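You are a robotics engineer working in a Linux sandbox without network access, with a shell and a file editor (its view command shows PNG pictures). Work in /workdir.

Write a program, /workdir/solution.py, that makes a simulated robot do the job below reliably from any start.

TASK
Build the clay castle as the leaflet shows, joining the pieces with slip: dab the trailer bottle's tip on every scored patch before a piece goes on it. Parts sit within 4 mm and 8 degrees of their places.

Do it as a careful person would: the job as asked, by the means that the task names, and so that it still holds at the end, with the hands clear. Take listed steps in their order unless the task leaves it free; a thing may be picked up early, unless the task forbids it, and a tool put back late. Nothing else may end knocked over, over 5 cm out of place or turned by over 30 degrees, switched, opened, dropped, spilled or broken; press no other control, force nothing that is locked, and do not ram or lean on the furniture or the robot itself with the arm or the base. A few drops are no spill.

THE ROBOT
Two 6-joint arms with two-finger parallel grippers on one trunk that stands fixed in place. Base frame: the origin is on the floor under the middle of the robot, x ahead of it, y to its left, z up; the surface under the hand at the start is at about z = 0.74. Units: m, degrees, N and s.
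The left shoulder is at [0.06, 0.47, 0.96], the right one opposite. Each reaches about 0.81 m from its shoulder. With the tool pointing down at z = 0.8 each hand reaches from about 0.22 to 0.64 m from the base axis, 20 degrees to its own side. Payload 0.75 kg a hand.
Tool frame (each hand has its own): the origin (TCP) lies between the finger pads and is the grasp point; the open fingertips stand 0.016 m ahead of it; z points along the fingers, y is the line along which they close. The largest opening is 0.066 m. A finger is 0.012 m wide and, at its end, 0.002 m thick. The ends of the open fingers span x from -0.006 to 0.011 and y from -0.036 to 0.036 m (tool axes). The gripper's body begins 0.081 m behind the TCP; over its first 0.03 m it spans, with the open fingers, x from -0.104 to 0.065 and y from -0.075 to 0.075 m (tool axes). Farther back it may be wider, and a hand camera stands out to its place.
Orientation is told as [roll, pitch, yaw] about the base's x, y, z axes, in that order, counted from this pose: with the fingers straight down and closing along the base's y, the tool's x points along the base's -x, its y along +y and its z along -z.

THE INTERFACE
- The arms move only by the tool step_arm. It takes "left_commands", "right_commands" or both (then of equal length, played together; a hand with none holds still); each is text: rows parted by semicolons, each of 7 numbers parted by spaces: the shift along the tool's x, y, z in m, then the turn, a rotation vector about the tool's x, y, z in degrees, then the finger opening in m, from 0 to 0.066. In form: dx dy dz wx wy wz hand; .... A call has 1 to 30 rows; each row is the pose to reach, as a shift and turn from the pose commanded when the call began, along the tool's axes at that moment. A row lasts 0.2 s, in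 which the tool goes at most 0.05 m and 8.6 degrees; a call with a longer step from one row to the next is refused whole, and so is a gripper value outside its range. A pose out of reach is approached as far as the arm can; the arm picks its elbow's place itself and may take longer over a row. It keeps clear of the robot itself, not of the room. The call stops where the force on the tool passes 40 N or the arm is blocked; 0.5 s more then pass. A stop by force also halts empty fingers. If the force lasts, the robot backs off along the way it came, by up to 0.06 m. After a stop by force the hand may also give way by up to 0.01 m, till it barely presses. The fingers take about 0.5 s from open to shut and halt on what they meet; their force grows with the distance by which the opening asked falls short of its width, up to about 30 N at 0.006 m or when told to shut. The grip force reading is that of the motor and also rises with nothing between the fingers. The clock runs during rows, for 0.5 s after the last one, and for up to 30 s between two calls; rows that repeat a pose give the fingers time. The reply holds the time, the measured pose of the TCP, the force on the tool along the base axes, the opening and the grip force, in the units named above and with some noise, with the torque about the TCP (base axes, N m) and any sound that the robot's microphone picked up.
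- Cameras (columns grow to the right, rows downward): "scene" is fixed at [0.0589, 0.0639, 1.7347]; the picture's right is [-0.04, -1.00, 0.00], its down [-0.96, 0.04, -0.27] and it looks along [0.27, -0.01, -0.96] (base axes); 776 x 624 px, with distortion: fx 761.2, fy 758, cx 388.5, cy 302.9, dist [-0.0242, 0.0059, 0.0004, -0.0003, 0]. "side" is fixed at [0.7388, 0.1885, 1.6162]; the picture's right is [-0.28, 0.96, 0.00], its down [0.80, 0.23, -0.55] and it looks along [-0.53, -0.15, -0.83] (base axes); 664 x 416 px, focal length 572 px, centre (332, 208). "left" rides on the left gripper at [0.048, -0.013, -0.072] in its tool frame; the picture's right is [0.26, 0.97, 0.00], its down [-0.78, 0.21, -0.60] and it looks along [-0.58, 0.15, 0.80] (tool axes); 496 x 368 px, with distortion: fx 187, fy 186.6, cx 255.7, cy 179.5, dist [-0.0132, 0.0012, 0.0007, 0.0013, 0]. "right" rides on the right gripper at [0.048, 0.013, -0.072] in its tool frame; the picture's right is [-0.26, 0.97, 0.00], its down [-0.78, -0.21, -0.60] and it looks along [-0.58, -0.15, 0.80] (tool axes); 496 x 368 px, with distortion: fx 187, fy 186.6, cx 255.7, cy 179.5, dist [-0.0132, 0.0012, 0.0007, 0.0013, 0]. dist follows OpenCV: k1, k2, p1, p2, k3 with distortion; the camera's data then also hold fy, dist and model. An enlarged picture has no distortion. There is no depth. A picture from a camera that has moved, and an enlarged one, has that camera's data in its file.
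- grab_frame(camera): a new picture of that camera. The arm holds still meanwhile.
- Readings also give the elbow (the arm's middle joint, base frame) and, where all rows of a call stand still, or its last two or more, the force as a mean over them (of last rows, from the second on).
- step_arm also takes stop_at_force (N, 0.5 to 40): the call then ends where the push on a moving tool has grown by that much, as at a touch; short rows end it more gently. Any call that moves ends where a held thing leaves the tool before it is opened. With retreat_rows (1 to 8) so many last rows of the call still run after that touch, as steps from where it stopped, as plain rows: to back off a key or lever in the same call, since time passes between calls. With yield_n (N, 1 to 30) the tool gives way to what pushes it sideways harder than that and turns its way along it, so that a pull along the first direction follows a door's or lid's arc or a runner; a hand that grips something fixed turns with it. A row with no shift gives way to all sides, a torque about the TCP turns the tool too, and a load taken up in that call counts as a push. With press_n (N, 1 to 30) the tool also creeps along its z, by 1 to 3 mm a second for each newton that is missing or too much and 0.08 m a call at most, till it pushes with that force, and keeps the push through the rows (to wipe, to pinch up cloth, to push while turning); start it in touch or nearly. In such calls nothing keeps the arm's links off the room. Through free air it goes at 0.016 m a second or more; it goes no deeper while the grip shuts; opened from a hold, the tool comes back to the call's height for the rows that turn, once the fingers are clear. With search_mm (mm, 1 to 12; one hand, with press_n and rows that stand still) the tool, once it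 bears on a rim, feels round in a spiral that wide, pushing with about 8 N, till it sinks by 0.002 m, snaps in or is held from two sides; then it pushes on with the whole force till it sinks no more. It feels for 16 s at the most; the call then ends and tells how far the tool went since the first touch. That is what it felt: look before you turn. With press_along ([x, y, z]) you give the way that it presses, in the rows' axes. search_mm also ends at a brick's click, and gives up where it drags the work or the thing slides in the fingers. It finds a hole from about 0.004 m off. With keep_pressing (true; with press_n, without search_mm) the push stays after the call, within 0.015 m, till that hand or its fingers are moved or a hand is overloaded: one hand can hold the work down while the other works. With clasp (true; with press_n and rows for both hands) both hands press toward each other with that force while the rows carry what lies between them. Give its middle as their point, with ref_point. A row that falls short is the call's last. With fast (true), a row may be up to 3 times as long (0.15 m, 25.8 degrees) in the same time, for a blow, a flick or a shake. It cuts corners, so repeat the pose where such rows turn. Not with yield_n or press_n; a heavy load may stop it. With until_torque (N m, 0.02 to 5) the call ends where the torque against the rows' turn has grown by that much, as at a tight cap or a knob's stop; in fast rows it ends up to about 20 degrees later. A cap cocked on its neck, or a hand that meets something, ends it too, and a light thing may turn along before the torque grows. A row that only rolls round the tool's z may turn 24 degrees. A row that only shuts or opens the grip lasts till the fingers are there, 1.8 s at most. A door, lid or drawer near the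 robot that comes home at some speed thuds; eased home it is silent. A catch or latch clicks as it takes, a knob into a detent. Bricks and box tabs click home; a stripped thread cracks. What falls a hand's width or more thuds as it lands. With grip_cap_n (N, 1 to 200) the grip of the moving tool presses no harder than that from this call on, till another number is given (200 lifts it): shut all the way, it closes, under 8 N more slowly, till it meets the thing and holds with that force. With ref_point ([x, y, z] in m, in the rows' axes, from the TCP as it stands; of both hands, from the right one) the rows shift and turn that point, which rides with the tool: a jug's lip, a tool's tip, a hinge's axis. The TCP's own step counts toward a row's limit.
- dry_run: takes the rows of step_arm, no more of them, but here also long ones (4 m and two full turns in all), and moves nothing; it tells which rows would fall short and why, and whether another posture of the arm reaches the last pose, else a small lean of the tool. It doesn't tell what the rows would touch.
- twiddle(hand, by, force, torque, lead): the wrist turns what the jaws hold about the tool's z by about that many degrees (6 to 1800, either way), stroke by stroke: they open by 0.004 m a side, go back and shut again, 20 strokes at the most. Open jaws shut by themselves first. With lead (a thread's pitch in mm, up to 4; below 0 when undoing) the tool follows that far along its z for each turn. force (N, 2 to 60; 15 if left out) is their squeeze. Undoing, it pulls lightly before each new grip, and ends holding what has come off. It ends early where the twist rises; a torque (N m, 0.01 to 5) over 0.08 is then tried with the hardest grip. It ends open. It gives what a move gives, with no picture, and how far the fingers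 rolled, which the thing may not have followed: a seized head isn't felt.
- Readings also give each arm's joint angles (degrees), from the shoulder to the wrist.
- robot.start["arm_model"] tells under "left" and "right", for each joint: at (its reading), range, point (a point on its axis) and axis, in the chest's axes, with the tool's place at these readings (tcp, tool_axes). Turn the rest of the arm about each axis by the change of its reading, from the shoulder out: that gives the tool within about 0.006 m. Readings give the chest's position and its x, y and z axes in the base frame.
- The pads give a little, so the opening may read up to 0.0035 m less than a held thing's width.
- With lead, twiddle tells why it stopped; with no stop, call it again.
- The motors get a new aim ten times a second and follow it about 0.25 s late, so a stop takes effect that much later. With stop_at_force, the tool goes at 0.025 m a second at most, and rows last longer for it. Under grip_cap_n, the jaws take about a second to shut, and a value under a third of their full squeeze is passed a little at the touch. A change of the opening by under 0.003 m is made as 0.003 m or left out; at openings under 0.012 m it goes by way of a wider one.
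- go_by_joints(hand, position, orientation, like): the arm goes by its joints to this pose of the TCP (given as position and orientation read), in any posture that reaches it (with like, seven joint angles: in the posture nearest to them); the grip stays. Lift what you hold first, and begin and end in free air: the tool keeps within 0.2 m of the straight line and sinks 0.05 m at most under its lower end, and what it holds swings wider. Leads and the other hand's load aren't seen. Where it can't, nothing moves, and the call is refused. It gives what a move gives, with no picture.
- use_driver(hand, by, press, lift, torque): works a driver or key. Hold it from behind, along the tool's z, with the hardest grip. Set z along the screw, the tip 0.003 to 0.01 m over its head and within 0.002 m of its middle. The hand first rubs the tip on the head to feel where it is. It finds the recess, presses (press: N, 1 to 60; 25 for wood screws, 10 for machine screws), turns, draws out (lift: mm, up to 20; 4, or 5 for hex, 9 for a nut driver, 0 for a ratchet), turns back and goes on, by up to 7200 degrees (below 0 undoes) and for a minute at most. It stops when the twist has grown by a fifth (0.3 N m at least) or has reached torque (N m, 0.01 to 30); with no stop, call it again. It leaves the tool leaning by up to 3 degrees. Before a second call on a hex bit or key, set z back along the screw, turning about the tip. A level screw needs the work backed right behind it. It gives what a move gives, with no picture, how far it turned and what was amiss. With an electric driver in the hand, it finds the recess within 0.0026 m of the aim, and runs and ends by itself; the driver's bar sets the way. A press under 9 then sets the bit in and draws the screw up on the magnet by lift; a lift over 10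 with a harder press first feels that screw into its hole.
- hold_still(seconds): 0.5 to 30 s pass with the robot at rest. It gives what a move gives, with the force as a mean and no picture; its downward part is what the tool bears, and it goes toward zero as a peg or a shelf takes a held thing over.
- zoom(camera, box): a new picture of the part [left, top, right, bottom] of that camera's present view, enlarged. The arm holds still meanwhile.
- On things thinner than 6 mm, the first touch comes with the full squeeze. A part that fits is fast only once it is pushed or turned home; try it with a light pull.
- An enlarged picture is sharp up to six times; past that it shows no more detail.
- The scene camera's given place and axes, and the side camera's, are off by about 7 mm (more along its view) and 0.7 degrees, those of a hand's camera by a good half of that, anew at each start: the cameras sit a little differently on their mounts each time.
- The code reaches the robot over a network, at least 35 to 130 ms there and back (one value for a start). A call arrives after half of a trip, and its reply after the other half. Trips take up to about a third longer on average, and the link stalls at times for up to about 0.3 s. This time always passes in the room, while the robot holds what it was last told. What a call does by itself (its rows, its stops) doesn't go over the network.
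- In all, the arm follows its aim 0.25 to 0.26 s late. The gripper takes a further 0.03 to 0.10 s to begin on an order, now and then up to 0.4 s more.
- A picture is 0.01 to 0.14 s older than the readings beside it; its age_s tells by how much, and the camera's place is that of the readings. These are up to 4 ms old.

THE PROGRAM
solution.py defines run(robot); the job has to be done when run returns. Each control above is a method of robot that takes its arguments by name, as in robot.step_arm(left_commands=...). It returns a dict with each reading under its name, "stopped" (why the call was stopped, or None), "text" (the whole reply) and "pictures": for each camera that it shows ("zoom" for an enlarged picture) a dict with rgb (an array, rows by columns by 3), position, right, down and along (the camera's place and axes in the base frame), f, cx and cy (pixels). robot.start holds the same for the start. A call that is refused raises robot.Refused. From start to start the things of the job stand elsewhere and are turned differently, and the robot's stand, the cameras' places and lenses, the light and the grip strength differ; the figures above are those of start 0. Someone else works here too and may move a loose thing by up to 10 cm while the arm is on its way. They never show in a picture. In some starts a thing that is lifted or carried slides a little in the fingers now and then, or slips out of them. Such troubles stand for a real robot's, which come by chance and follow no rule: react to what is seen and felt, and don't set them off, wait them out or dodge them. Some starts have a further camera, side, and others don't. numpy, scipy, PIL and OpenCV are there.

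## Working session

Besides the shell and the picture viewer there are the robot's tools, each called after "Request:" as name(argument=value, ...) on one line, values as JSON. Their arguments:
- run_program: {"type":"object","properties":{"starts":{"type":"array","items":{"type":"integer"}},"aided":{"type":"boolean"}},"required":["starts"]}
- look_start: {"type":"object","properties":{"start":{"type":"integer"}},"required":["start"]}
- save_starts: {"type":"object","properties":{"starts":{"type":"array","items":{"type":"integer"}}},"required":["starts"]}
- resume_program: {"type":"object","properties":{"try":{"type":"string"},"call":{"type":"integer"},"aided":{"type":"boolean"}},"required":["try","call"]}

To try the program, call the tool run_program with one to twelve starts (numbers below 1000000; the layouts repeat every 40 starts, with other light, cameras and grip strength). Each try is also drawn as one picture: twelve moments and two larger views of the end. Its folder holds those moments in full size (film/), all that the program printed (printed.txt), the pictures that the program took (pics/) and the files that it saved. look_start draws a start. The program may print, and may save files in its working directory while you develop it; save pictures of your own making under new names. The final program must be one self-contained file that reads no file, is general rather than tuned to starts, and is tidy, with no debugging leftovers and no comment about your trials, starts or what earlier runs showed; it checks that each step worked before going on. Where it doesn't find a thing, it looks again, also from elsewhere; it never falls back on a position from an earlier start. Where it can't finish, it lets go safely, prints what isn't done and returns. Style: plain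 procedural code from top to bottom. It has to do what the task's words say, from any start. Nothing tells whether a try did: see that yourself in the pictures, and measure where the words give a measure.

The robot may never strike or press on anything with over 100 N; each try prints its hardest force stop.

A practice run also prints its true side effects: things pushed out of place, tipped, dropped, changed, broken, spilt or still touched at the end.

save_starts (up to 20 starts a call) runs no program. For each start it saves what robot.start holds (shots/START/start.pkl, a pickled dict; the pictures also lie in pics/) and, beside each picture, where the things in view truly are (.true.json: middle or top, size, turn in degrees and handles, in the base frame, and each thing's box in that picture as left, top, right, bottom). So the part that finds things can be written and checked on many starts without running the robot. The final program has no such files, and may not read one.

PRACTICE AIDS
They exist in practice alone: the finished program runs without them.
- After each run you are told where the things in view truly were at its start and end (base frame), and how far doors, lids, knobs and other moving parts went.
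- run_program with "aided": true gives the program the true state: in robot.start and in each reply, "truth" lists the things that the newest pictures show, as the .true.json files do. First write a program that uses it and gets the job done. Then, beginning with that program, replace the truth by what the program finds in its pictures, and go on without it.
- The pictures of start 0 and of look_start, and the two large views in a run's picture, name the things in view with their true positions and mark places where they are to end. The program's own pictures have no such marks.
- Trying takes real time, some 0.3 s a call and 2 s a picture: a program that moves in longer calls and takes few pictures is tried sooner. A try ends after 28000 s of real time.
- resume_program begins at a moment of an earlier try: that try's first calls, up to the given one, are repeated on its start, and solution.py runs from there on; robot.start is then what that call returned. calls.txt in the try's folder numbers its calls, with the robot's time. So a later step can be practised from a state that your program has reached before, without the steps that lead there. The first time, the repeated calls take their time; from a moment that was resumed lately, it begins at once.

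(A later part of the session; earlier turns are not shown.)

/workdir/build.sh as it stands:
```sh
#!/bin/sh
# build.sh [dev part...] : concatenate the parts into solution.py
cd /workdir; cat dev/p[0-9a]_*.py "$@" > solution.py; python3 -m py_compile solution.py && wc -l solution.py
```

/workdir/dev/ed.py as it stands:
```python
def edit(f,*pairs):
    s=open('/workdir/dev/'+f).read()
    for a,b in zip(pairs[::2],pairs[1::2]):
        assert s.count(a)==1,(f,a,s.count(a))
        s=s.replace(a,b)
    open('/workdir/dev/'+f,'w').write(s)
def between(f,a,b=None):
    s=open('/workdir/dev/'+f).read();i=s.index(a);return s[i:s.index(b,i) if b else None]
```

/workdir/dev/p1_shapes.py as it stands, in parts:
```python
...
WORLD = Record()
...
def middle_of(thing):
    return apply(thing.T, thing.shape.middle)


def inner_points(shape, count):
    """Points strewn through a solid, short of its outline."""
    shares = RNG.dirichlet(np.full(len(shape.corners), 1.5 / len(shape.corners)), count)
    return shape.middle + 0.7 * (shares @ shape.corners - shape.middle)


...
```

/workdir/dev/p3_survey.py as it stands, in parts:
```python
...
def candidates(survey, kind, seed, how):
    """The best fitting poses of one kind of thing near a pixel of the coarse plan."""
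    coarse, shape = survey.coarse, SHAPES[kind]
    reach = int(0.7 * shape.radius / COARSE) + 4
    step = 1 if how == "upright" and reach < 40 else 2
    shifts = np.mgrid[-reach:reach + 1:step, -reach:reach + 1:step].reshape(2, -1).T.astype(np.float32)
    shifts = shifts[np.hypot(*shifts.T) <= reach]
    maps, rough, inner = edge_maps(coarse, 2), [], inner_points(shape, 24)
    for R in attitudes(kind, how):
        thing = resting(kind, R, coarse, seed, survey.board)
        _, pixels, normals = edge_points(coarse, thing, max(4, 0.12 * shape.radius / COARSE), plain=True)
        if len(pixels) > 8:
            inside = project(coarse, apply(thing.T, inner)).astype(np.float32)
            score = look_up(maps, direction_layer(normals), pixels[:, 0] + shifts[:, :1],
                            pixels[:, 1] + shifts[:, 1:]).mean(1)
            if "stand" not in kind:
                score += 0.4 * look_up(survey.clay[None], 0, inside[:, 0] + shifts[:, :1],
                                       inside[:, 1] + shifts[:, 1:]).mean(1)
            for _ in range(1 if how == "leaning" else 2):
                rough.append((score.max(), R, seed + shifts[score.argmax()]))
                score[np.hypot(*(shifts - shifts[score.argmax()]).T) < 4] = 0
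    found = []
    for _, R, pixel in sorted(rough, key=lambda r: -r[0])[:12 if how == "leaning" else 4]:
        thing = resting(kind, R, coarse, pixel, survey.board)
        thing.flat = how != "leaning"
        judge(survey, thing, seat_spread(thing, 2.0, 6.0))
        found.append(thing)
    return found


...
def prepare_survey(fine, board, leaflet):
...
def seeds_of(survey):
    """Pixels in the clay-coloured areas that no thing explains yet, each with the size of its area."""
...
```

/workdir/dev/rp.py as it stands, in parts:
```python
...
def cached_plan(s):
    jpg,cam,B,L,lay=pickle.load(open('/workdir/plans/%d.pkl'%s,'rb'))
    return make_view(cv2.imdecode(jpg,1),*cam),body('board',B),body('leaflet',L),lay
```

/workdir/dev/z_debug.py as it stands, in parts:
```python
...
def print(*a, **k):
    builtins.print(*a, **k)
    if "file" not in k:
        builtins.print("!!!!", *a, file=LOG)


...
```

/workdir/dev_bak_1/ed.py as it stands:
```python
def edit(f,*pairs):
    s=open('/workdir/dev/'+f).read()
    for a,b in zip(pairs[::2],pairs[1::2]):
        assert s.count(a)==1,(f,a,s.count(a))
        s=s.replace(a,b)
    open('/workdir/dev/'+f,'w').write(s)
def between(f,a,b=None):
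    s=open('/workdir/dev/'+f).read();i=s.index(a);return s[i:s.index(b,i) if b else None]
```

View /tmp/d42.png

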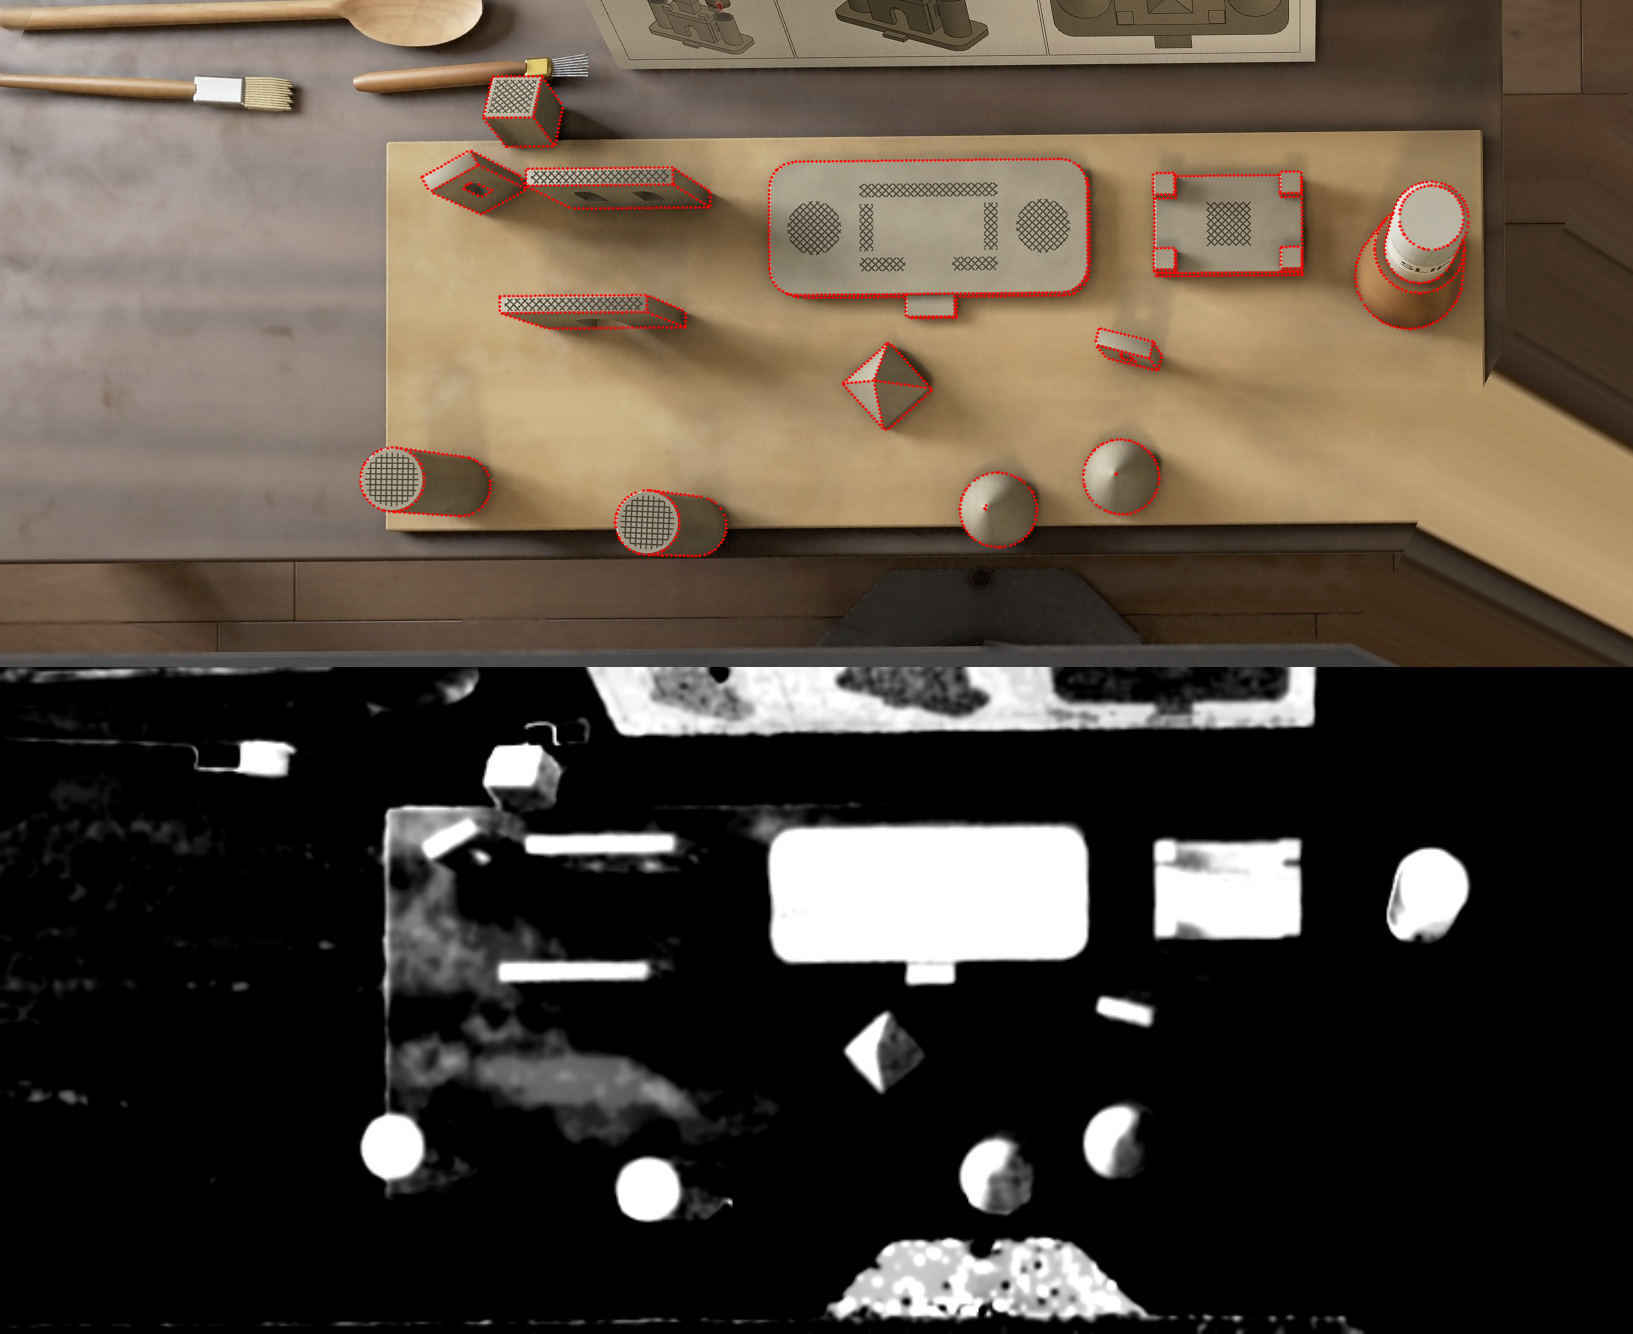

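```bash
cd /workdir; export OMP_NUM_THREADS=1; cat > /tmp/dw.py <<'EOF'
exec(open('/workdir/dev/dettest.py').read().split("if __name__")[0])
plan,b,l,lay=cached_plan(42);WORLD.board,WORLD.leaflet,WORLD.refuted,WORLD.arms=b,l,[],[]
sv=prepare_survey(plan,b,l)
seeds=seeds_of(sv)
for seed,area in seeds: print(seed*2-[0,200],area)
seed=min(seeds,key=lambda s:np.linalg.norm(s[0]*2-[600,376]))[0]
for k in range(8):
    c=candidates(sv,'window wall',seed,'upright')
    print([(round(float(t.score),2),round(float(t.match),2),(middle_of(t)[:2]*1000).round().tolist()) for t in c])
EOF
python3 /tmp/dw.py
```

```text
[264.853  91.995] 0.0005774399999999999
[518.66  100.229] 0.0008942399999999998
[433.088 161.668] 0.0012571199999999998
[468. 162.] 0.0012571199999999998
[929.256 228.959] 0.015611039999999998
[998. 226.] 0.015611039999999998
[838. 228.] 0.015611039999999998
[1054.  194.] 0.015611039999999998
[1054.  258.] 0.015611039999999998
[601.303 177.482] 0.0010166399999999999
[1228.936  223.403] 0.004897439999999999
[1270.  242.] 0.004897439999999999
[1182.  226.] 0.004897439999999999
[1270.  202.] 0.004897439999999999
[1168.  186.] 0.004897439999999999
[1426.761  227.62 ] 0.0020476799999999996
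[1404.  256.] 0.0020476799999999996
[571.757 304.42 ] 0.0010079999999999998
[1125.426  344.311] 0.00036143999999999993
[869.355 384.524] 0.0005716799999999999
[1107.906  470.243] 0.0008308799999999999
[393.45  480.068] 0.0011894399999999997
[984.404 502.804] 0.0008135999999999998
[648.852 522.803] 0.0011865599999999997
[(0.8, 0.43, [430.0, 70.0]), (0.8, 0.47, [427.0, 76.0]), (0.8, 0.47, [427.0, 76.0]), (1.25, 0.82, [419.0, 49.0])]
[(0.82, 0.44, [426.0, 68.0]), (1.23, 0.8, [419.0, 49.0]), (1.21, 0.79, [419.0, 49.0]), (0.93, 0.54, [429.0, 61.0])]
[(1.21, 0.79, [419.0, 49.0]), (1.22, 0.79, [419.0, 49.0]), (1.24, 0.82, [419.0, 49.0]), (0.83, 0.45, [426.0, 68.0])]
[(1.2, 0.78, [419.0, 49.0]), (1.24, 0.81, [419.0, 49.0]), (1.22, 0.79, [419.0, 49.0]), (0.82, 0.46, [426.0, 69.0])]
[(1.21, 0.78, [419.0, 49.0]), (1.24, 0.82, [419.0, 49.0]), (0.79, 0.47, [427.0, 76.0]), (1.22, 0.8, [419.0, 49.0])]
[(1.23, 0.81, [419.0, 49.0]), (1.24, 0.81, [419.0, 49.0]), (0.84, 0.46, [426.0, 68.0]), (1.22, 0.79, [419.0, 49.0])]
[(1.22, 0.79, [419.0, 49.0]), (0.78, 0.42, [425.0, 69.0]), (1.22, 0.79, [419.0, 49.0]), (0.77, 0.43, [426.0, 73.0])]
[(1.22, 0.79, [419.0, 49.0]), (0.79, 0.45, [426.0, 73.0]), (1.21, 0.79, [419.0, 49.0]), (1.23, 0.81, [419.0, 49.0])]
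```

```bash
cd /workdir; export OMP_NUM_THREADS=1; cat > /tmp/e1.py <<'EOF'
import sys; sys.path.insert(0,'/workdir/dev')
from ed import *
edit('p3_survey.py','''[:12 if how == "leaning" else 4]''','''[:12 if how == "leaning" else 8 if "wall" in kind else 4]''','inner_points(shape, 24)','inner_points(shape, 40)')
EOF
python3 /tmp/e1.py; ./build.sh dev/z_debug.py; timeout 550 python3 dev/mock.py 3 2 5 9 2>&1 | tail -30
```

```text
2362 solution.py
== 3: 775s looks 102 age 142 cpu 9 route 0.6s cost 3.9 hits set()
   l:sho 0>0 B20/121 r:win 30>30* r:sho 0>0* r:sho 10>10* r:gat 20>20* B20/121 r:roo 0>0* B20/121 r:tur 0>0* B20/121 r:spi 20>20* r:tow 0>0* r:tow 20>20* B20/121 r:con 0>0* r:con 10>10*
== 2: 777s looks 104 age 138 cpu 10 route 0.6s cost 3.3 hits set()
   l:sho 0>0 B20/121 r:win 30>30* r:sho 0>0* r:sho 0>0* r:gat 20>20* B20/121 r:roo 0>0* B20/121 l:tur 30>50* B20/121 r:spi 10>10* r:tow 0>0* r:tow 30>30* B20/121 r:con 0>0* r:con 0>0*
== 5: 760s looks 102 age 133 cpu 8 route 0.6s cost 3.2 hits set()
   B20/121 r:win 30>30* r:sho 0>0* r:sho 0>0* r:gat 20>20* B20/121 r:roo 0>0* B20/121 r:tur 0>0* l:tow 0>0 B20/121 r:spi 0>0* r:tow 10>10* l:tow 30>30* B20/121 r:con 0>0* r:con 10>10*
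== 9: 849s looks 110 age 149 cpu 11 route 1.2s cost 9.9 hits set()
   l:sho 10>10 B30/121 l:win 40>40* l:sho 30>30* r:sho 30>60* l:gat 30>30* r:roo 0>0 B20/121 l:roo 30>30* B20/121 l:tur 30>30* l:tow 20>20 B30/121 l:spi 30>30* l:tow 20>20* r:tow 40>40* B20/121 l:con 40>40* r:con 40>40*
```

Request:
run_program(starts=[42,46,50,54,61,45], aided=true)

```text
start 42: the program ran to its end; ended at 830 s after 404 calls; force stops 0; side effects: none; picture: runs/031_start42/film.png
truly, at the start (base frame, m): castle floor middle [0.418, -0.12, 0.753], turned -90.0 degrees; gate wall middle [0.373, 0.07, 0.776], turned -90.0 degrees; window wall middle [0.445, 0.055, 0.776], turned -90.0 degrees; short wall middle [0.449, 0.14, 0.776], turned 119.0 degrees; round tower middle [0.249, 0.022, 0.783], turned 42.0 degrees; cone roof middle [0.276, -0.233, 0.769], turned 150.0 degrees; short wall middle [0.348, -0.241, 0.776], turned -105.0 degrees; round tower middle [0.274, 0.164, 0.783], turned -46.0 degrees; cone roof middle [0.257, -0.16, 0.769], turned 55.0 degrees; battlement roof middle [0.425, -0.298, 0.758], turned -90.0 degrees; square turret middle [0.496, 0.121, 0.758], turned -90.0 degrees; pyramid spire middle [0.331, -0.094, 0.765], turned 42.0 degrees; slip trailer bottle middle [0.395, -0.405, 0.829], turned -90.0 degrees; trailer stand middle [0.395, -0.405, 0.786], turned -90.0 degrees; clay pieces board middle [0.365, -0.12, 0.744], turned -90.0 degrees; wire scoring tool middle [0.523, 0.159, 0.746], turned -86.0 degrees
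truly, at the end (base frame, m): castle floor middle [0.419, -0.12, 0.753], turned -90.0 degrees; gate wall middle [0.403, -0.119, 0.786], turned -90.0 degrees; window wall middle [0.449, -0.12, 0.786], turned -90.0 degrees; short wall middle [0.426, -0.157, 0.786], turned -1.0 degrees; round tower middle [0.426, -0.052, 0.794], turned -47.0 degrees; cone roof middle [0.427, -0.189, 0.849], turned 76.0 degrees; short wall middle [0.425, -0.083, 0.787], turned 0.0 degrees; round tower middle [0.426, -0.189, 0.793], turned -45.0 degrees; cone roof middle [0.426, -0.052, 0.849], turned -18.0 degrees; battlement roof middle [0.427, -0.121, 0.824], turned -90.0 degrees; square turret middle [0.426, -0.12, 0.838], turned 177.0 degrees; pyramid spire middle [0.426, -0.121, 0.869], turned 0.0 degrees; slip trailer bottle middle [0.393, -0.405, 0.829], turned -91.0 degrees; trailer stand middle [0.394, -0.405, 0.786], turned -90.0 degrees; black engobe brush middle [0.518, 0.6, 0.746], turned -88.0 degrees; slip brush middle [0.518, 0.37, 0.746], turned -93.0 degrees

start 46: the program ran to its end; ended at 819 s after 412 calls; force stops 0; side effects: none; picture: runs/031_start46/film.png
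truly, at the start (base frame, m): castle floor middle [0.418, -0.02, 0.753], turned -90.0 degrees; gate wall middle [0.373, 0.17, 0.776], turned -90.0 degrees; window wall middle [0.445, 0.155, 0.776], turned -90.0 degrees; short wall middle [0.269, 0.212, 0.776], turned 25.0 degrees; round tower middle [0.422, 0.288, 0.783], turned 136.0 degrees; cone roof middle [0.301, -0.129, 0.769], turned -141.0 degrees; short wall middle [0.292, -0.051, 0.776], turned -66.0 degrees; round tower middle [0.29, 0.272, 0.783], turned 171.0 degrees; cone roof middle [0.29, -0.266, 0.769], turned -104.0 degrees; battlement roof middle [0.404, -0.174, 0.758], turned 96.0 degrees; square turret middle [0.495, 0.115, 0.759], turned -163.0 degrees; pyramid spire middle [0.291, 0.054, 0.765], turned -115.0 degrees; slip trailer bottle middle [0.395, -0.305, 0.829], turned -90.0 degrees; clay pieces board middle [0.365, -0.02, 0.744], turned -90.0 degrees; trailer stand middle [0.395, -0.305, 0.786], turned -90.0 degrees; castle leaflet middle [0.622, -0.04, 0.873], turned -90.0 degrees
truly, at the end (base frame, m): castle floor middle [0.418, -0.02, 0.753], turned -90.0 degrees; gate wall middle [0.403, -0.02, 0.786], turned -90.0 degrees; window wall middle [0.447, -0.019, 0.786], turned -90.0 degrees; short wall middle [0.425, -0.056, 0.786], turned 179.0 degrees; round tower middle [0.425, 0.048, 0.793], turned 16.0 degrees; cone roof middle [0.423, 0.049, 0.849], turned 174.0 degrees; short wall middle [0.425, 0.017, 0.786], turned 0.0 degrees; round tower middle [0.426, -0.088, 0.794], turned -128.0 degrees; cone roof middle [0.423, -0.087, 0.849], turned -104.0 degrees; battlement roof middle [0.425, -0.018, 0.823], turned 89.0 degrees; square turret middle [0.424, -0.018, 0.838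], turned 90.0 degrees; pyramid spire middle [0.422, -0.02, 0.869], turned -90.0 degrees; slip trailer bottle middle [0.395, -0.305, 0.829], turned -93.0 degrees; black engobe brush middle [0.518, 0.7, 0.746], turned -88.0 degrees; slip brush middle [0.518, 0.47, 0.746], turned -93.0 degrees; trailer stand middle [0.395, -0.305, 0.786], turned -90.0 degrees

start 50: the program ran to its end; ended at 876 s after 447 calls; force stops 0; side effects: none; picture: runs/031_start50/film.png
truly, at the start (base frame, m): castle floor middle [0.523, -0.095, 0.753], turned -90.0 degrees; gate wall middle [0.478, 0.095, 0.776], turned -90.0 degrees; window wall middle [0.55, 0.08, 0.776], turned -90.0 degrees; short wall middle [0.522, 0.198, 0.776], turned 144.0 degrees; round tower middle [0.355, -0.044, 0.783], turned -95.0 degrees; cone roof middle [0.41, -0.183, 0.769], turned -13.0 degrees; short wall middle [0.45, 0.214, 0.776], turned -6.0 degrees; round tower middle [0.366, 0.062, 0.783], turned 162.0 degrees; cone roof middle [0.405, -0.404, 0.769], turned -70.0 degrees; battlement roof middle [0.509, -0.26, 0.758], turned 79.0 degrees; square turret middle [0.393, 0.152, 0.762], turned -45.0 degrees; pyramid spire middle [0.362, -0.116, 0.765], turned -58.0 degrees; clay pieces board middle [0.47, -0.095, 0.744], turned -90.0 degrees; slip trailer bottle middle [0.5, -0.38, 0.829], turned -90.0 degrees; trailer stand middle [0.5, -0.38, 0.786], turned -90.0 degrees; castle leaflet middle [0.722, -0.14, 0.873], turned -90.0 degrees
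truly, at the end (base frame, m): castle floor middle [0.524, -0.095, 0.753], turned -90.0 degrees; gate wall middle [0.508, -0.095, 0.786], turned -91.0 degrees; window wall middle [0.553, -0.096, 0.786], turned -90.0 degrees; short wall middle [0.531, -0.057, 0.786], turned -1.0 degrees; round tower middle [0.532, -0.027, 0.793], turned -168.0 degrees; cone roof middle [0.531, -0.027, 0.849], turned -103.0 degrees; short wall middle [0.53, -0.131, 0.786], turned -1.0 degrees; round tower middle [0.531, -0.164, 0.793], turned -166.0 degrees; cone roof middle [0.53, -0.163, 0.849], turned -25.0 degrees; battlement roof middle [0.53, -0.095, 0.823], turned -90.0 degrees; square turret middle [0.531, -0.096, 0.838], turned -1.0 degrees; pyramid spire middle [0.531, -0.095, 0.87], turned 179.0 degrees; slip trailer bottle middle [0.496, -0.38, 0.829], turned -91.0 degrees; trailer stand middle [0.496, -0.381, 0.786], turned -91.0 degrees; black engobe brush middle [0.618, 0.6, 0.746], turned -88.0 degrees

start 54: the program ran to its end; ended at 904 s after 458 calls; force stops 0; side effects: none; picture: runs/031_start54/film.png
truly, at the start (base frame, m): castle floor middle [0.468, -0.02, 0.753], turned -90.0 degrees; gate wall middle [0.423, 0.17, 0.776], turned -90.0 degrees; window wall middle [0.495, 0.155, 0.776], turned -90.0 degrees; short wall middle [0.393, -0.122, 0.776], turned 3.0 degrees; round tower middle [0.489, 0.302, 0.783], turned 28.0 degrees; cone roof middle [0.31, -0.315, 0.769], turned 122.0 degrees; short wall middle [0.342, 0.271, 0.776], turned 18.0 degrees; round tower middle [0.328, -0.061, 0.783], turned -89.0 degrees; cone roof middle [0.325, -0.216, 0.769], turned -10.0 degrees; battlement roof middle [0.496, -0.192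, 0.758], turned -149.0 degrees; square turret middle [0.331, 0.008, 0.762], turned -73.0 degrees; pyramid spire middle [0.308, 0.15, 0.765], turned 177.0 degrees; slip trailer bottle middle [0.445, -0.305, 0.829], turned -90.0 degrees; clay pieces board middle [0.415, -0.02, 0.744], turned -90.0 degrees; trailer stand middle [0.445, -0.305, 0.786], turned -90.0 degrees; wire scoring tool middle [0.573, 0.259, 0.746], turned -86.0 degrees
truly, at the end (base frame, m): castle floor middle [0.467, -0.019, 0.753], turned -90.0 degrees; gate wall middle [0.452, -0.021, 0.786], turned -90.0 degrees; window wall middle [0.498, -0.019, 0.786], turned -90.0 degrees; short wall middle [0.474, 0.018, 0.786], turned -1.0 degrees; round tower middle [0.472, -0.088, 0.794], turned 36.0 degrees; cone roof middle [0.473, -0.089, 0.849], turned 76.0 degrees; short wall middle [0.473, -0.055, 0.786], turned 0.0 degrees; round tower middle [0.473, 0.048, 0.794], turned -136.0 degrees; cone roof middle [0.475, 0.048, 0.849], turned 139.0 degrees; battlement roof middle [0.474, -0.02, 0.823], turned 89.0 degrees; square turret middle [0.474, -0.02, 0.838], turned -2.0 degrees; pyramid spire middle [0.473, -0.022, 0.869], turned 178.0 degrees; slip trailer bottle middle [0.444, -0.307, 0.829], turned -86.0 degrees; black engobe brush middle [0.568, 0.7, 0.746], turned -88.0 degrees; trailer stand middle [0.444, -0.306, 0.786], turned -91.0 degrees; slip brush middle [0.568, 0.47, 0.746], turned -93.0 degrees

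start 61: the program ran to its end; ended at 913 s after 427 calls; force stops 0; side effects: none; picture: runs/031_start61/film.png
truly, at the start (base frame, m): castle floor middle [0.468, -0.02, 0.753], turned -90.0 degrees; gate wall middle [0.423, 0.17, 0.776], turned -90.0 degrees; window wall middle [0.495, 0.155, 0.776], turned -90.0 degrees; short wall middle [0.302, 0.281, 0.776], turned 27.0 degrees; round tower middle [0.315, 0.163, 0.783], turned 26.0 degrees; cone roof middle [0.375, -0.311, 0.769], turned 91.0 degrees; short wall middle [0.353, 0.299, 0.776], turned 14.0 degrees; round tower middle [0.357, 0.254, 0.783], turned -94.0 degrees; cone roof middle [0.312, -0.261, 0.769], turned 97.0 degrees; battlement roof middle [0.513, -0.188, 0.758], turned -65.0 degrees; square turret middle [0.401, -0.157, 0.762], turned -63.0 degrees; pyramid spire middle [0.359, 0.013, 0.765], turned 170.0 degrees; clay pieces board middle [0.415, -0.02, 0.744], turned -90.0 degrees; slip trailer bottle middle [0.445, -0.305, 0.829], turned -90.0 degrees; trailer stand middle [0.445, -0.305, 0.786], turned -90.0 degrees; wire scoring tool middle [0.573, 0.259, 0.746], turned -86.0 degrees
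truly, at the end (base frame, m): castle floor middle [0.467, -0.019, 0.753], turned -90.0 degrees; gate wall middle [0.452, -0.019, 0.787], turned -90.0 degrees; window wall middle [0.498, -0.018, 0.786], turned -89.0 degrees; short wall middle [0.474, -0.054, 0.786], turned -1.0 degrees; round tower middle [0.476, 0.05, 0.793], turned -123.0 degrees; cone roof middle [0.475, -0.087, 0.849], turned -136.0 degrees; short wall middle [0.474, 0.017, 0.786], turned -180.0 degrees; round tower middle [0.473, -0.087, 0.794], turned 101.0 degrees; cone roof middle [0.475, 0.05, 0.849], turned -98.0 degrees; battlement roof middle [0.473, -0.019, 0.824], turned 90.0 degrees; square turret middle [0.475, -0.018, 0.838], turned -90.0 degrees; pyramid spire middle [0.475, -0.019, 0.869], turned 180.0 degrees; slip trailer bottle middle [0.438, -0.305, 0.829], turned -90.0 degrees; black engobe brush middle [0.568, 0.7, 0.746], turned -88.0 degrees; trailer stand middle [0.44, -0.306, 0.786], turned -89.0 degrees; slip brush middle [0.568, 0.47, 0.746], turned -93.0 degrees
truly, parts that move: right table drawer slides from 0 (shut) to 320 (open) mm: 0 at the start, 0 to 0 on the way, 0 at the end

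start 45: the program ran to its end; ended at 900 s after 487 calls; force stops 0; side effects: none; picture: runs/031_start45/film.png
truly, at the start (base frame, m): castle floor middle [0.438, -0.103, 0.753], turned 88.0 degrees; gate wall middle [0.373, 0.07, 0.776], turned -90.0 degrees; window wall middle [0.445, 0.055, 0.776], turned -90.0 degrees; short wall middle [0.307, -0.157, 0.776], turned -24.0 degrees; round tower middle [0.455, 0.2, 0.783], turned 38.0 degrees; cone roof middle [0.316, -0.207, 0.769], turned 92.0 degrees; short wall middle [0.279, -0.113, 0.776], turned 152.0 degrees; round tower middle [0.321, 0.202, 0.783], turned 31.0 degrees; cone roof middle [0.287, -0.374, 0.769], turned -73.0 degrees; battlement roof middle [0.449, -0.261, 0.758], turned -92.0 degrees; square turret middle [0.343, -0.105, 0.762], turned -178.0 degrees; pyramid spire middle [0.255, -0.028, 0.765], turned -173.0 degrees; slip trailer bottle middle [0.395, -0.405, 0.829], turned -90.0 degrees; trailer stand middle [0.395, -0.405, 0.786], turned -90.0 degrees; clay pieces board middle [0.365, -0.12, 0.744], turned -90.0 degrees; wire scoring tool middle [0.523, 0.159, 0.746], turned -86.0 degrees
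truly, at the end (base frame, m): castle floor middle [0.438, -0.11, 0.753], turned 88.0 degrees; gate wall middle [0.455, -0.109, 0.786], turned -92.0 degrees; window wall middle [0.41, -0.106, 0.786], turned -93.0 degrees; short wall middle [0.431, -0.146, 0.786], turned 178.0 degrees; round tower middle [0.429, -0.178, 0.793], turned -8.0 degrees; cone roof middle [0.428, -0.174, 0.849], turned 164.0 degrees; short wall middle [0.434, -0.072, 0.786], turned 177.0 degrees; round tower middle [0.434, -0.041, 0.793], turned 71.0 degrees; cone roof middle [0.437, -0.038, 0.849], turned 105.0 degrees; battlement roof middle [0.432, -0.108, 0.823], turned -92.0 degrees; square turret middle [0.433, -0.107, 0.838], turned 178.0 degrees; pyramid spire middle [0.433, -0.106, 0.869], turned 178.0 degrees; slip trailer bottle middle [0.399, -0.404, 0.829], turned -88.0 degrees; trailer stand middle [0.397, -0.403, 0.786], turned -91.0 degrees; black engobe brush middle [0.518, 0.6, 0.746], turned -88.0 degrees; slip brush middle [0.518, 0.37, 0.746], turned -93.0 degrees
406 s: the roof does not settle on its place
442 s: the floor is not where the right hand expected it
```

```bash
cd /workdir; ls runs/031_start45 | grep -v "^[LPW][0-9]" ; ls runs/031_start45/film; cat runs/031_start45/printed.txt; for s in 42 46 50 54 61 45; do echo == $s; grep -c "^\[.* L[0-9]" runs/031_start$s/log.txt;  grep "!!!!\|MISSED" runs/031_start$s/log.txt | cut -c1-250; done
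```

```text
calls.txt
film
film.png
log.txt
pics
printed.txt
solution.py
00_0s.png
01_66s.png
02_93s.png
03_135s.png
04_173s.png
05_242s.png
06_308s.png
07_411s.png
08_498s.png
09_685s.png
10_803s.png
11_900s.png
406 s: the roof does not settle on its place
442 s: the floor is not where the right hand expected it
== 42
116
== 46
117
== 50
126
== 54
130
== 61
119
== 45
132
!!!! 406 s: the roof does not settle on its place
!!!! 442 s: the floor is not where the right hand expected it
```

View /workdir/runs/031_start45/film.png

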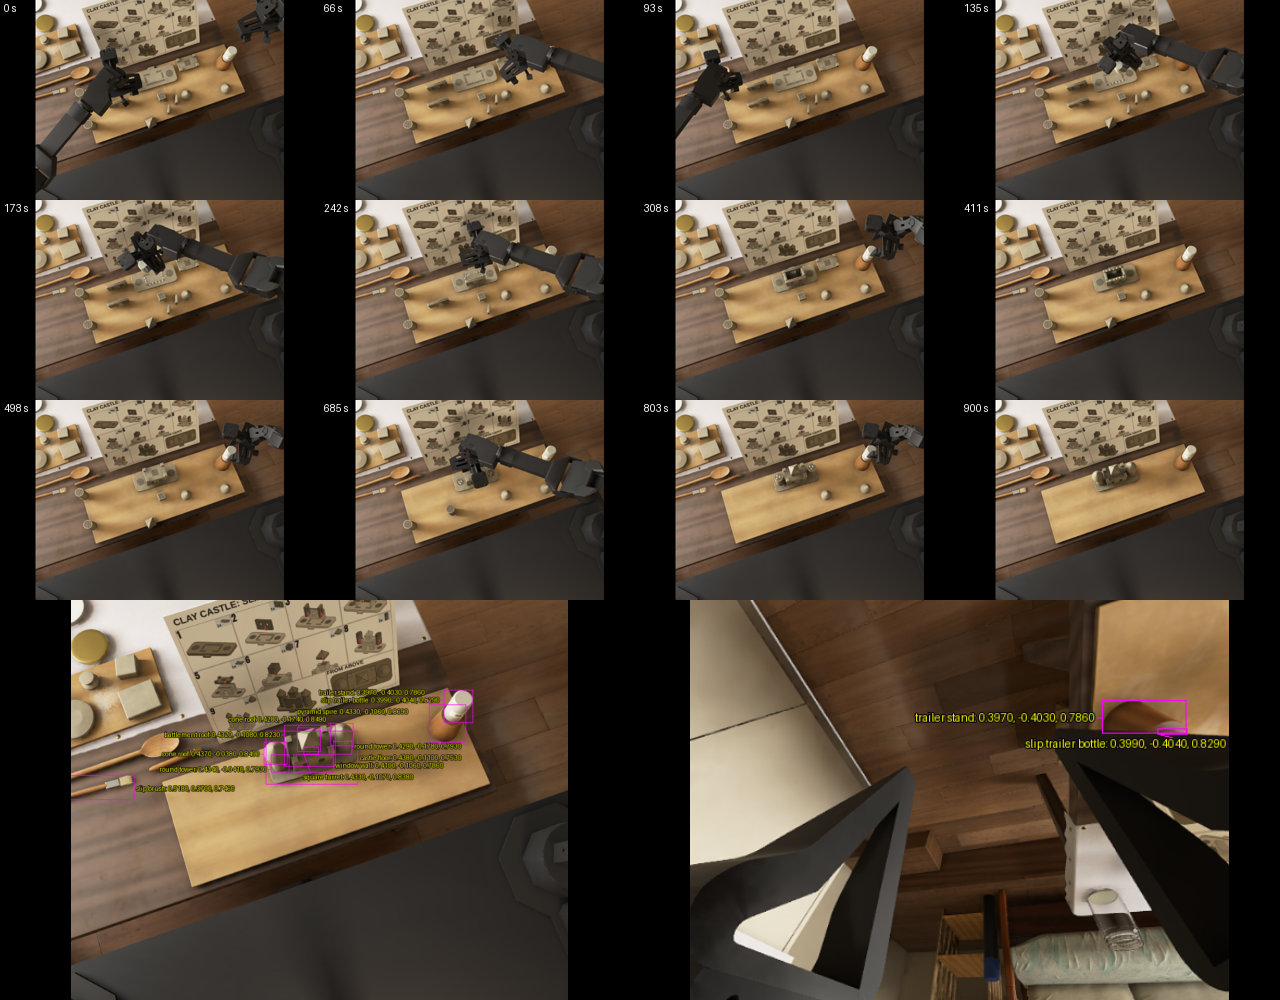

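```bash
cd /workdir; grep -n "" runs/031_start45/log.txt | awk -F: '$1>0' | grep -v "settle miss" | sed -n '/join roof/,/ROUND \[.turret/p' | cut -c1-260 | head -70
```

```text
224:[  375 c211 p70] join roof
226:[  378 c213 p71] L62 r q0.86/0.43 0.2s tool[-0.2 0.1 -0. ][ 0.2 -0.1 0.1] floor(12,1.00)[-0.5 0.  0. ][-0.  0.  0.1] held(561)[-0.1 -1. -0. ][ 0.3 -0.2 -0.1] true-mine [-0.2 -0.3  1.4]
228:[  381 c215 p72] L63 r q0.86/0.42 0.2s tool[-0.1 0.  0.1][ 0.1 -0.  0. ] floor(11,1.00)[ 0.1 -0.  0. ][-0. -0.  0.1] held(559)[0. 0. 0.1][ 0. -0. 0.] true-mine [-0.4 -1.1  0.6]
229:[  384 c216 p72]     settle touch miss [0.1 0.4 2.2][0. 0. 0.1] F [1.4, 0.5, 6.2]
230:[  384 c216 p72]   touch_down -> -0.3 0.0s
231:[  385 c217 p72]     fingers 66.0 -> 65.9
232:[  385 c218 p73] L64 r q0.83 0.1s tool[-0.1 0.4 0.3][-0. -0.1 -0. ] roof(435,0.87)[0.1 0.2 0. ][ 0. 0. -0.] floor(62,0.85)[-0.3 -1.9 -0. ][0. 0. 0.2] true-mine [-0.5 -3.4  0.5]
233:[  386 c219 p73]     fingers 0.0 -> 57.3
234:[  389 c220 p73]     settle touch miss [-2.9 0.1 1.9][-0.4 0.5 0. ] F [-3.3, -4.0, 7.3]
235:[  389 c220 p73]   touch_down -> -0.6 0.0s
236:[  391 c221 p73]     settle touch miss [-2.3 -1.4 2.1][-0.3 0.5 -0.2] F [0.7, 0.6, 11.2]
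237:[  391 c221 p73]   touch_down -> -0.4 0.0s
238:[  393 c222 p73]     settle touch miss [-2.3 -2.5 2.1][-0.5 0.6 -0.2] F [-4.1, -3.7, 9.3]
239:[  393 c222 p73]   touch_down -> -0.4 0.0s
240:[  394 c223 p73]     fingers 66.0 -> 65.9
241:[  394 c224 p74] L65 r q0.33 0.3s tool[-0. 0. -0.][-0. 0. 0.] roof(412,0.83)[0. 0. 0.][0. 0. 0.] floor(9,0.99)[0. 0. 0.][0. 0. 0.] true-mine [0.5 2.  0.5]
242:[  396 c225 p74]     fingers 0.0 -> 57.3
243:[  398 c226 p74]     settle touch miss [-2.5 -1.3 2.9][-0.2 0.3 -0.1] F [-3.3, -2.8, 6.6]
244:[  398 c226 p74]   touch_down -> 0.4 0.0s
245:[  399 c227 p74]     fingers 66.0 -> 65.9
246:[  399 c228 p75] L66 r q0.30 0.3s tool[-0. 0. -0.][-0. 0. 0.] roof(412,0.82)[0. 0. 0.][0. 0. 0.] floor(8,1.00)[0. 0. 0.][0. 0. 0.] true-mine [ 1.3 -0.3  0.5]
247:[  401 c229 p75]     fingers 0.0 -> 57.3
248:[  403 c230 p75]     settle touch miss [-0.9 -1.  2.7][-0.2 0.1 0.1] F [-1.3, -1.5, 9.2]
249:[  403 c230 p75]   touch_down -> 0.2 0.0s
250:[  404 c231 p75]     fingers 66.0 -> 65.9
251:[  404 c232 p76] L67 r q0.23 0.3s tool[-0. 0. -0.][-0. 0. 0.] roof(411,0.81)[0. 0. 0.][0. 0. 0.] floor(7,0.90)[0. 0. 0.][0. 0. 0.] true-mine [-0.4 -0.4  0.5]
252:[  406 c233 p76]     fingers 0.0 -> 57.3
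253:!!!! 406 s: the roof does not settle on its place
254:[  406 c233 p76] recover 
255:[  411 c243 p84] P68 0.2s lost [] tipped [('bottle', 0), ('spire', 1), ('tower', 2), ('tower', 1)] unknown []
256:[  411 c243 p84] put_down roof on board
258:[  418 c245 p85] L69 r q0.63 0.1s tool[ 0.  0. -0.3][0. 0.1 0. ] held(526)[ 0.1 -0.5 -0.1][-0.9 -0.6 0.2] true-mine [-0.2  1.4  1.5]
259:[  421 c246 p85]     settle touch miss [ 1.  0.4 11.2][ 0.2 -0.  0. ] F [-5.4, -3.9, 22.8]
260:[  421 c246 p85]   touch_down -> 8.7 0.0s
261:[  422 c247 p85]     fingers 66.0 -> 64.4
262:[  425 c250 p86] L70 r q1.01 0.1s tool[ 0.3 -0.2 -0.3][-0.1 0.2 0.1]
263:[  425 c250 p86] ROUND ['roof']
264:[  425 c250 p86] pick roof right tilt 0 at [ 409.  -305.6  748. ] cost 1.3
266:[  429 c252 p87] L71 r q0.75 0.1s tool[-0.  0.9 0.9][ 0.  0.1 -0.1] roof(369,0.77)[-0.5 -0.6 -0. ][-0. -0.1 0.3]
268:[  433 c254 p87]     fingers 0.0 -> 57.3
269:[  434 c255 p87] join roof
271:[  439 c257 p88] L72 r q0.83/0.42 0.2s tool[ 0.2 -0.5 -0.3][ 0.2 0.1 -0.1] floor(11,1.00)[0.2 0. 0. ][-0. -0. -0.2] held(565)[-0.4 -0.9 -0.1][-0.  0.1 -0.2] true-mine [-0.4  1.8  0.5]
273:[  442 c259 p89] L73 r q0.83/0.38 0.2s tool[ 0. 0. -0.][-0. -0. 0.] floor(10,1.00)[0. 0. 0.][0. 0. 0.] held(566)[0. 0. 0.][0.1 0. 0. ] true-mine [0.1 0.7 0.3]
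274:!!!! 442 s: the floor is not where the right hand expected it
275:[  442 c259 p89] recover 
276:[  448 c269 p97] P74 0.2s lost [] tipped [('bottle', 0), ('spire', 1), ('tower', 2), ('tower', 1)] unknown []
277:[  448 c269 p97] put_down roof on board
279:[  455 c271 p98] L75 r q0.65 0.2s tool[ 0.2 -0.1 -0.1][-0. 0. 0.] held(560)[ 0.6 0.3 -0.1][ 0.5 -0.4 -0. ] true-mine [-0.3  0.9  1.1]
280:[  458 c272 p98]     settle touch miss [ 1.2 -0.3 2.4][ 0.1 -0.1 0.1] F [1.0, -0.5, 4.3]
281:[  458 c272 p98]   touch_down -> -0.1 0.0s
282:[  459 c273 p98]     fingers 66.0 -> 65.9
283:[  462 c276 p99] L76 r q1.01 0.1s tool[ 0.4 -0.5 -0.5][-0.1 0.1 0.1]
284:[  462 c276 p99] ROUND ['roof']
285:[  462 c276 p99] pick roof right tilt 0 at [ 409.3 -306.3  748. ] cost 1.3
287:[  466 c278 p100] L77 r q0.75 0.1s tool[-0.3 0.8 0.7][ 0.  0.1 -0. ] roof(381,0.77)[ 0.  0.2 -0. ][-0. -0.1 0. ]
289:[  470 c280 p100]     fingers 0.0 -> 57.3
290:[  472 c281 p100] join roof
292:[  477 c283 p101] L78 r q0.83/0.42 0.2s tool[ 0.5 -0.3 -0.3][ 0.2 0. -0.1] floor(11,1.00)[-0.2 0.  0. ][-0.  0. -0.1] held(562)[-0.5 -1.  0.2][ 0.1 0.2 -0.1] true-mine [-0.1  1.2  1.2]
294:[  480 c285 p102] L79 r q0.83/0.50 0.2s tool[ 0. -0.1 0.1][ 0.1 -0.1 -0. ] floor(13,1.00)[0.1 0. 0. ][-0. -0. -0.1] held(560)[-0. 0. 0.][ 0.1 -0.1 0. ] true-mine [-0.3  1.   1.3]
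295:[  482 c286 p102]     settle touch miss [0.2 0.7 2.3][-0. -0.  0.1] F [2.3, 0.6, 7.4]
296:[  482 c286 p102]   touch_down -> -0.2 0.0s
297:[  483 c287 p102]     fingers 66.0 -> 65.9
298:[  483 c288 p103] L80 r q0.84 0.1s tool[-0.1 0.  0.1][ 0. -0. -0.] roof(436,0.86)[-0.1 0.3 0. ][-0. 0. 0.] floor(25,0.86)[ 0.5 -0.7 -0. ][ 0.  0. -0.1] true-mine [0.3 0.4 0.5]
299:[  485 c289 p103]     fingers 0.0 -> 57.3
300:[  487 c290 p103]     settle touch miss [-3.3 -1.4 1.8][-0.6 0.6 0.1] F [-1.6, -1.9, 11.1]
301:[  487 c290 p103]   touch_down -> -0.7 0.0s
302:[  489 c291 p103]     settle touch miss [-2.1 -1.  2.1][-0.1 0.5 0.1] F [-0.1, -1.7, 7.4]
303:[  489 c291 p103]   touch_down -> -0.4 0.0s
304:[  490 c292 p103]     fingers 66.0 -> 65.9
305:[  490 c293 p104] L81 r q0.42 0.3s tool[ 0. -0.  0.2][ 0. -0. 0.] roof(437,0.86)[ 0.8 -0.5 -0. ][-0.  0. -0.2] floor(12,0.98)[ 0.8 -0.  0. ][-0. -0. -0.4] true-mine [0.3 2.8 0.5]
```

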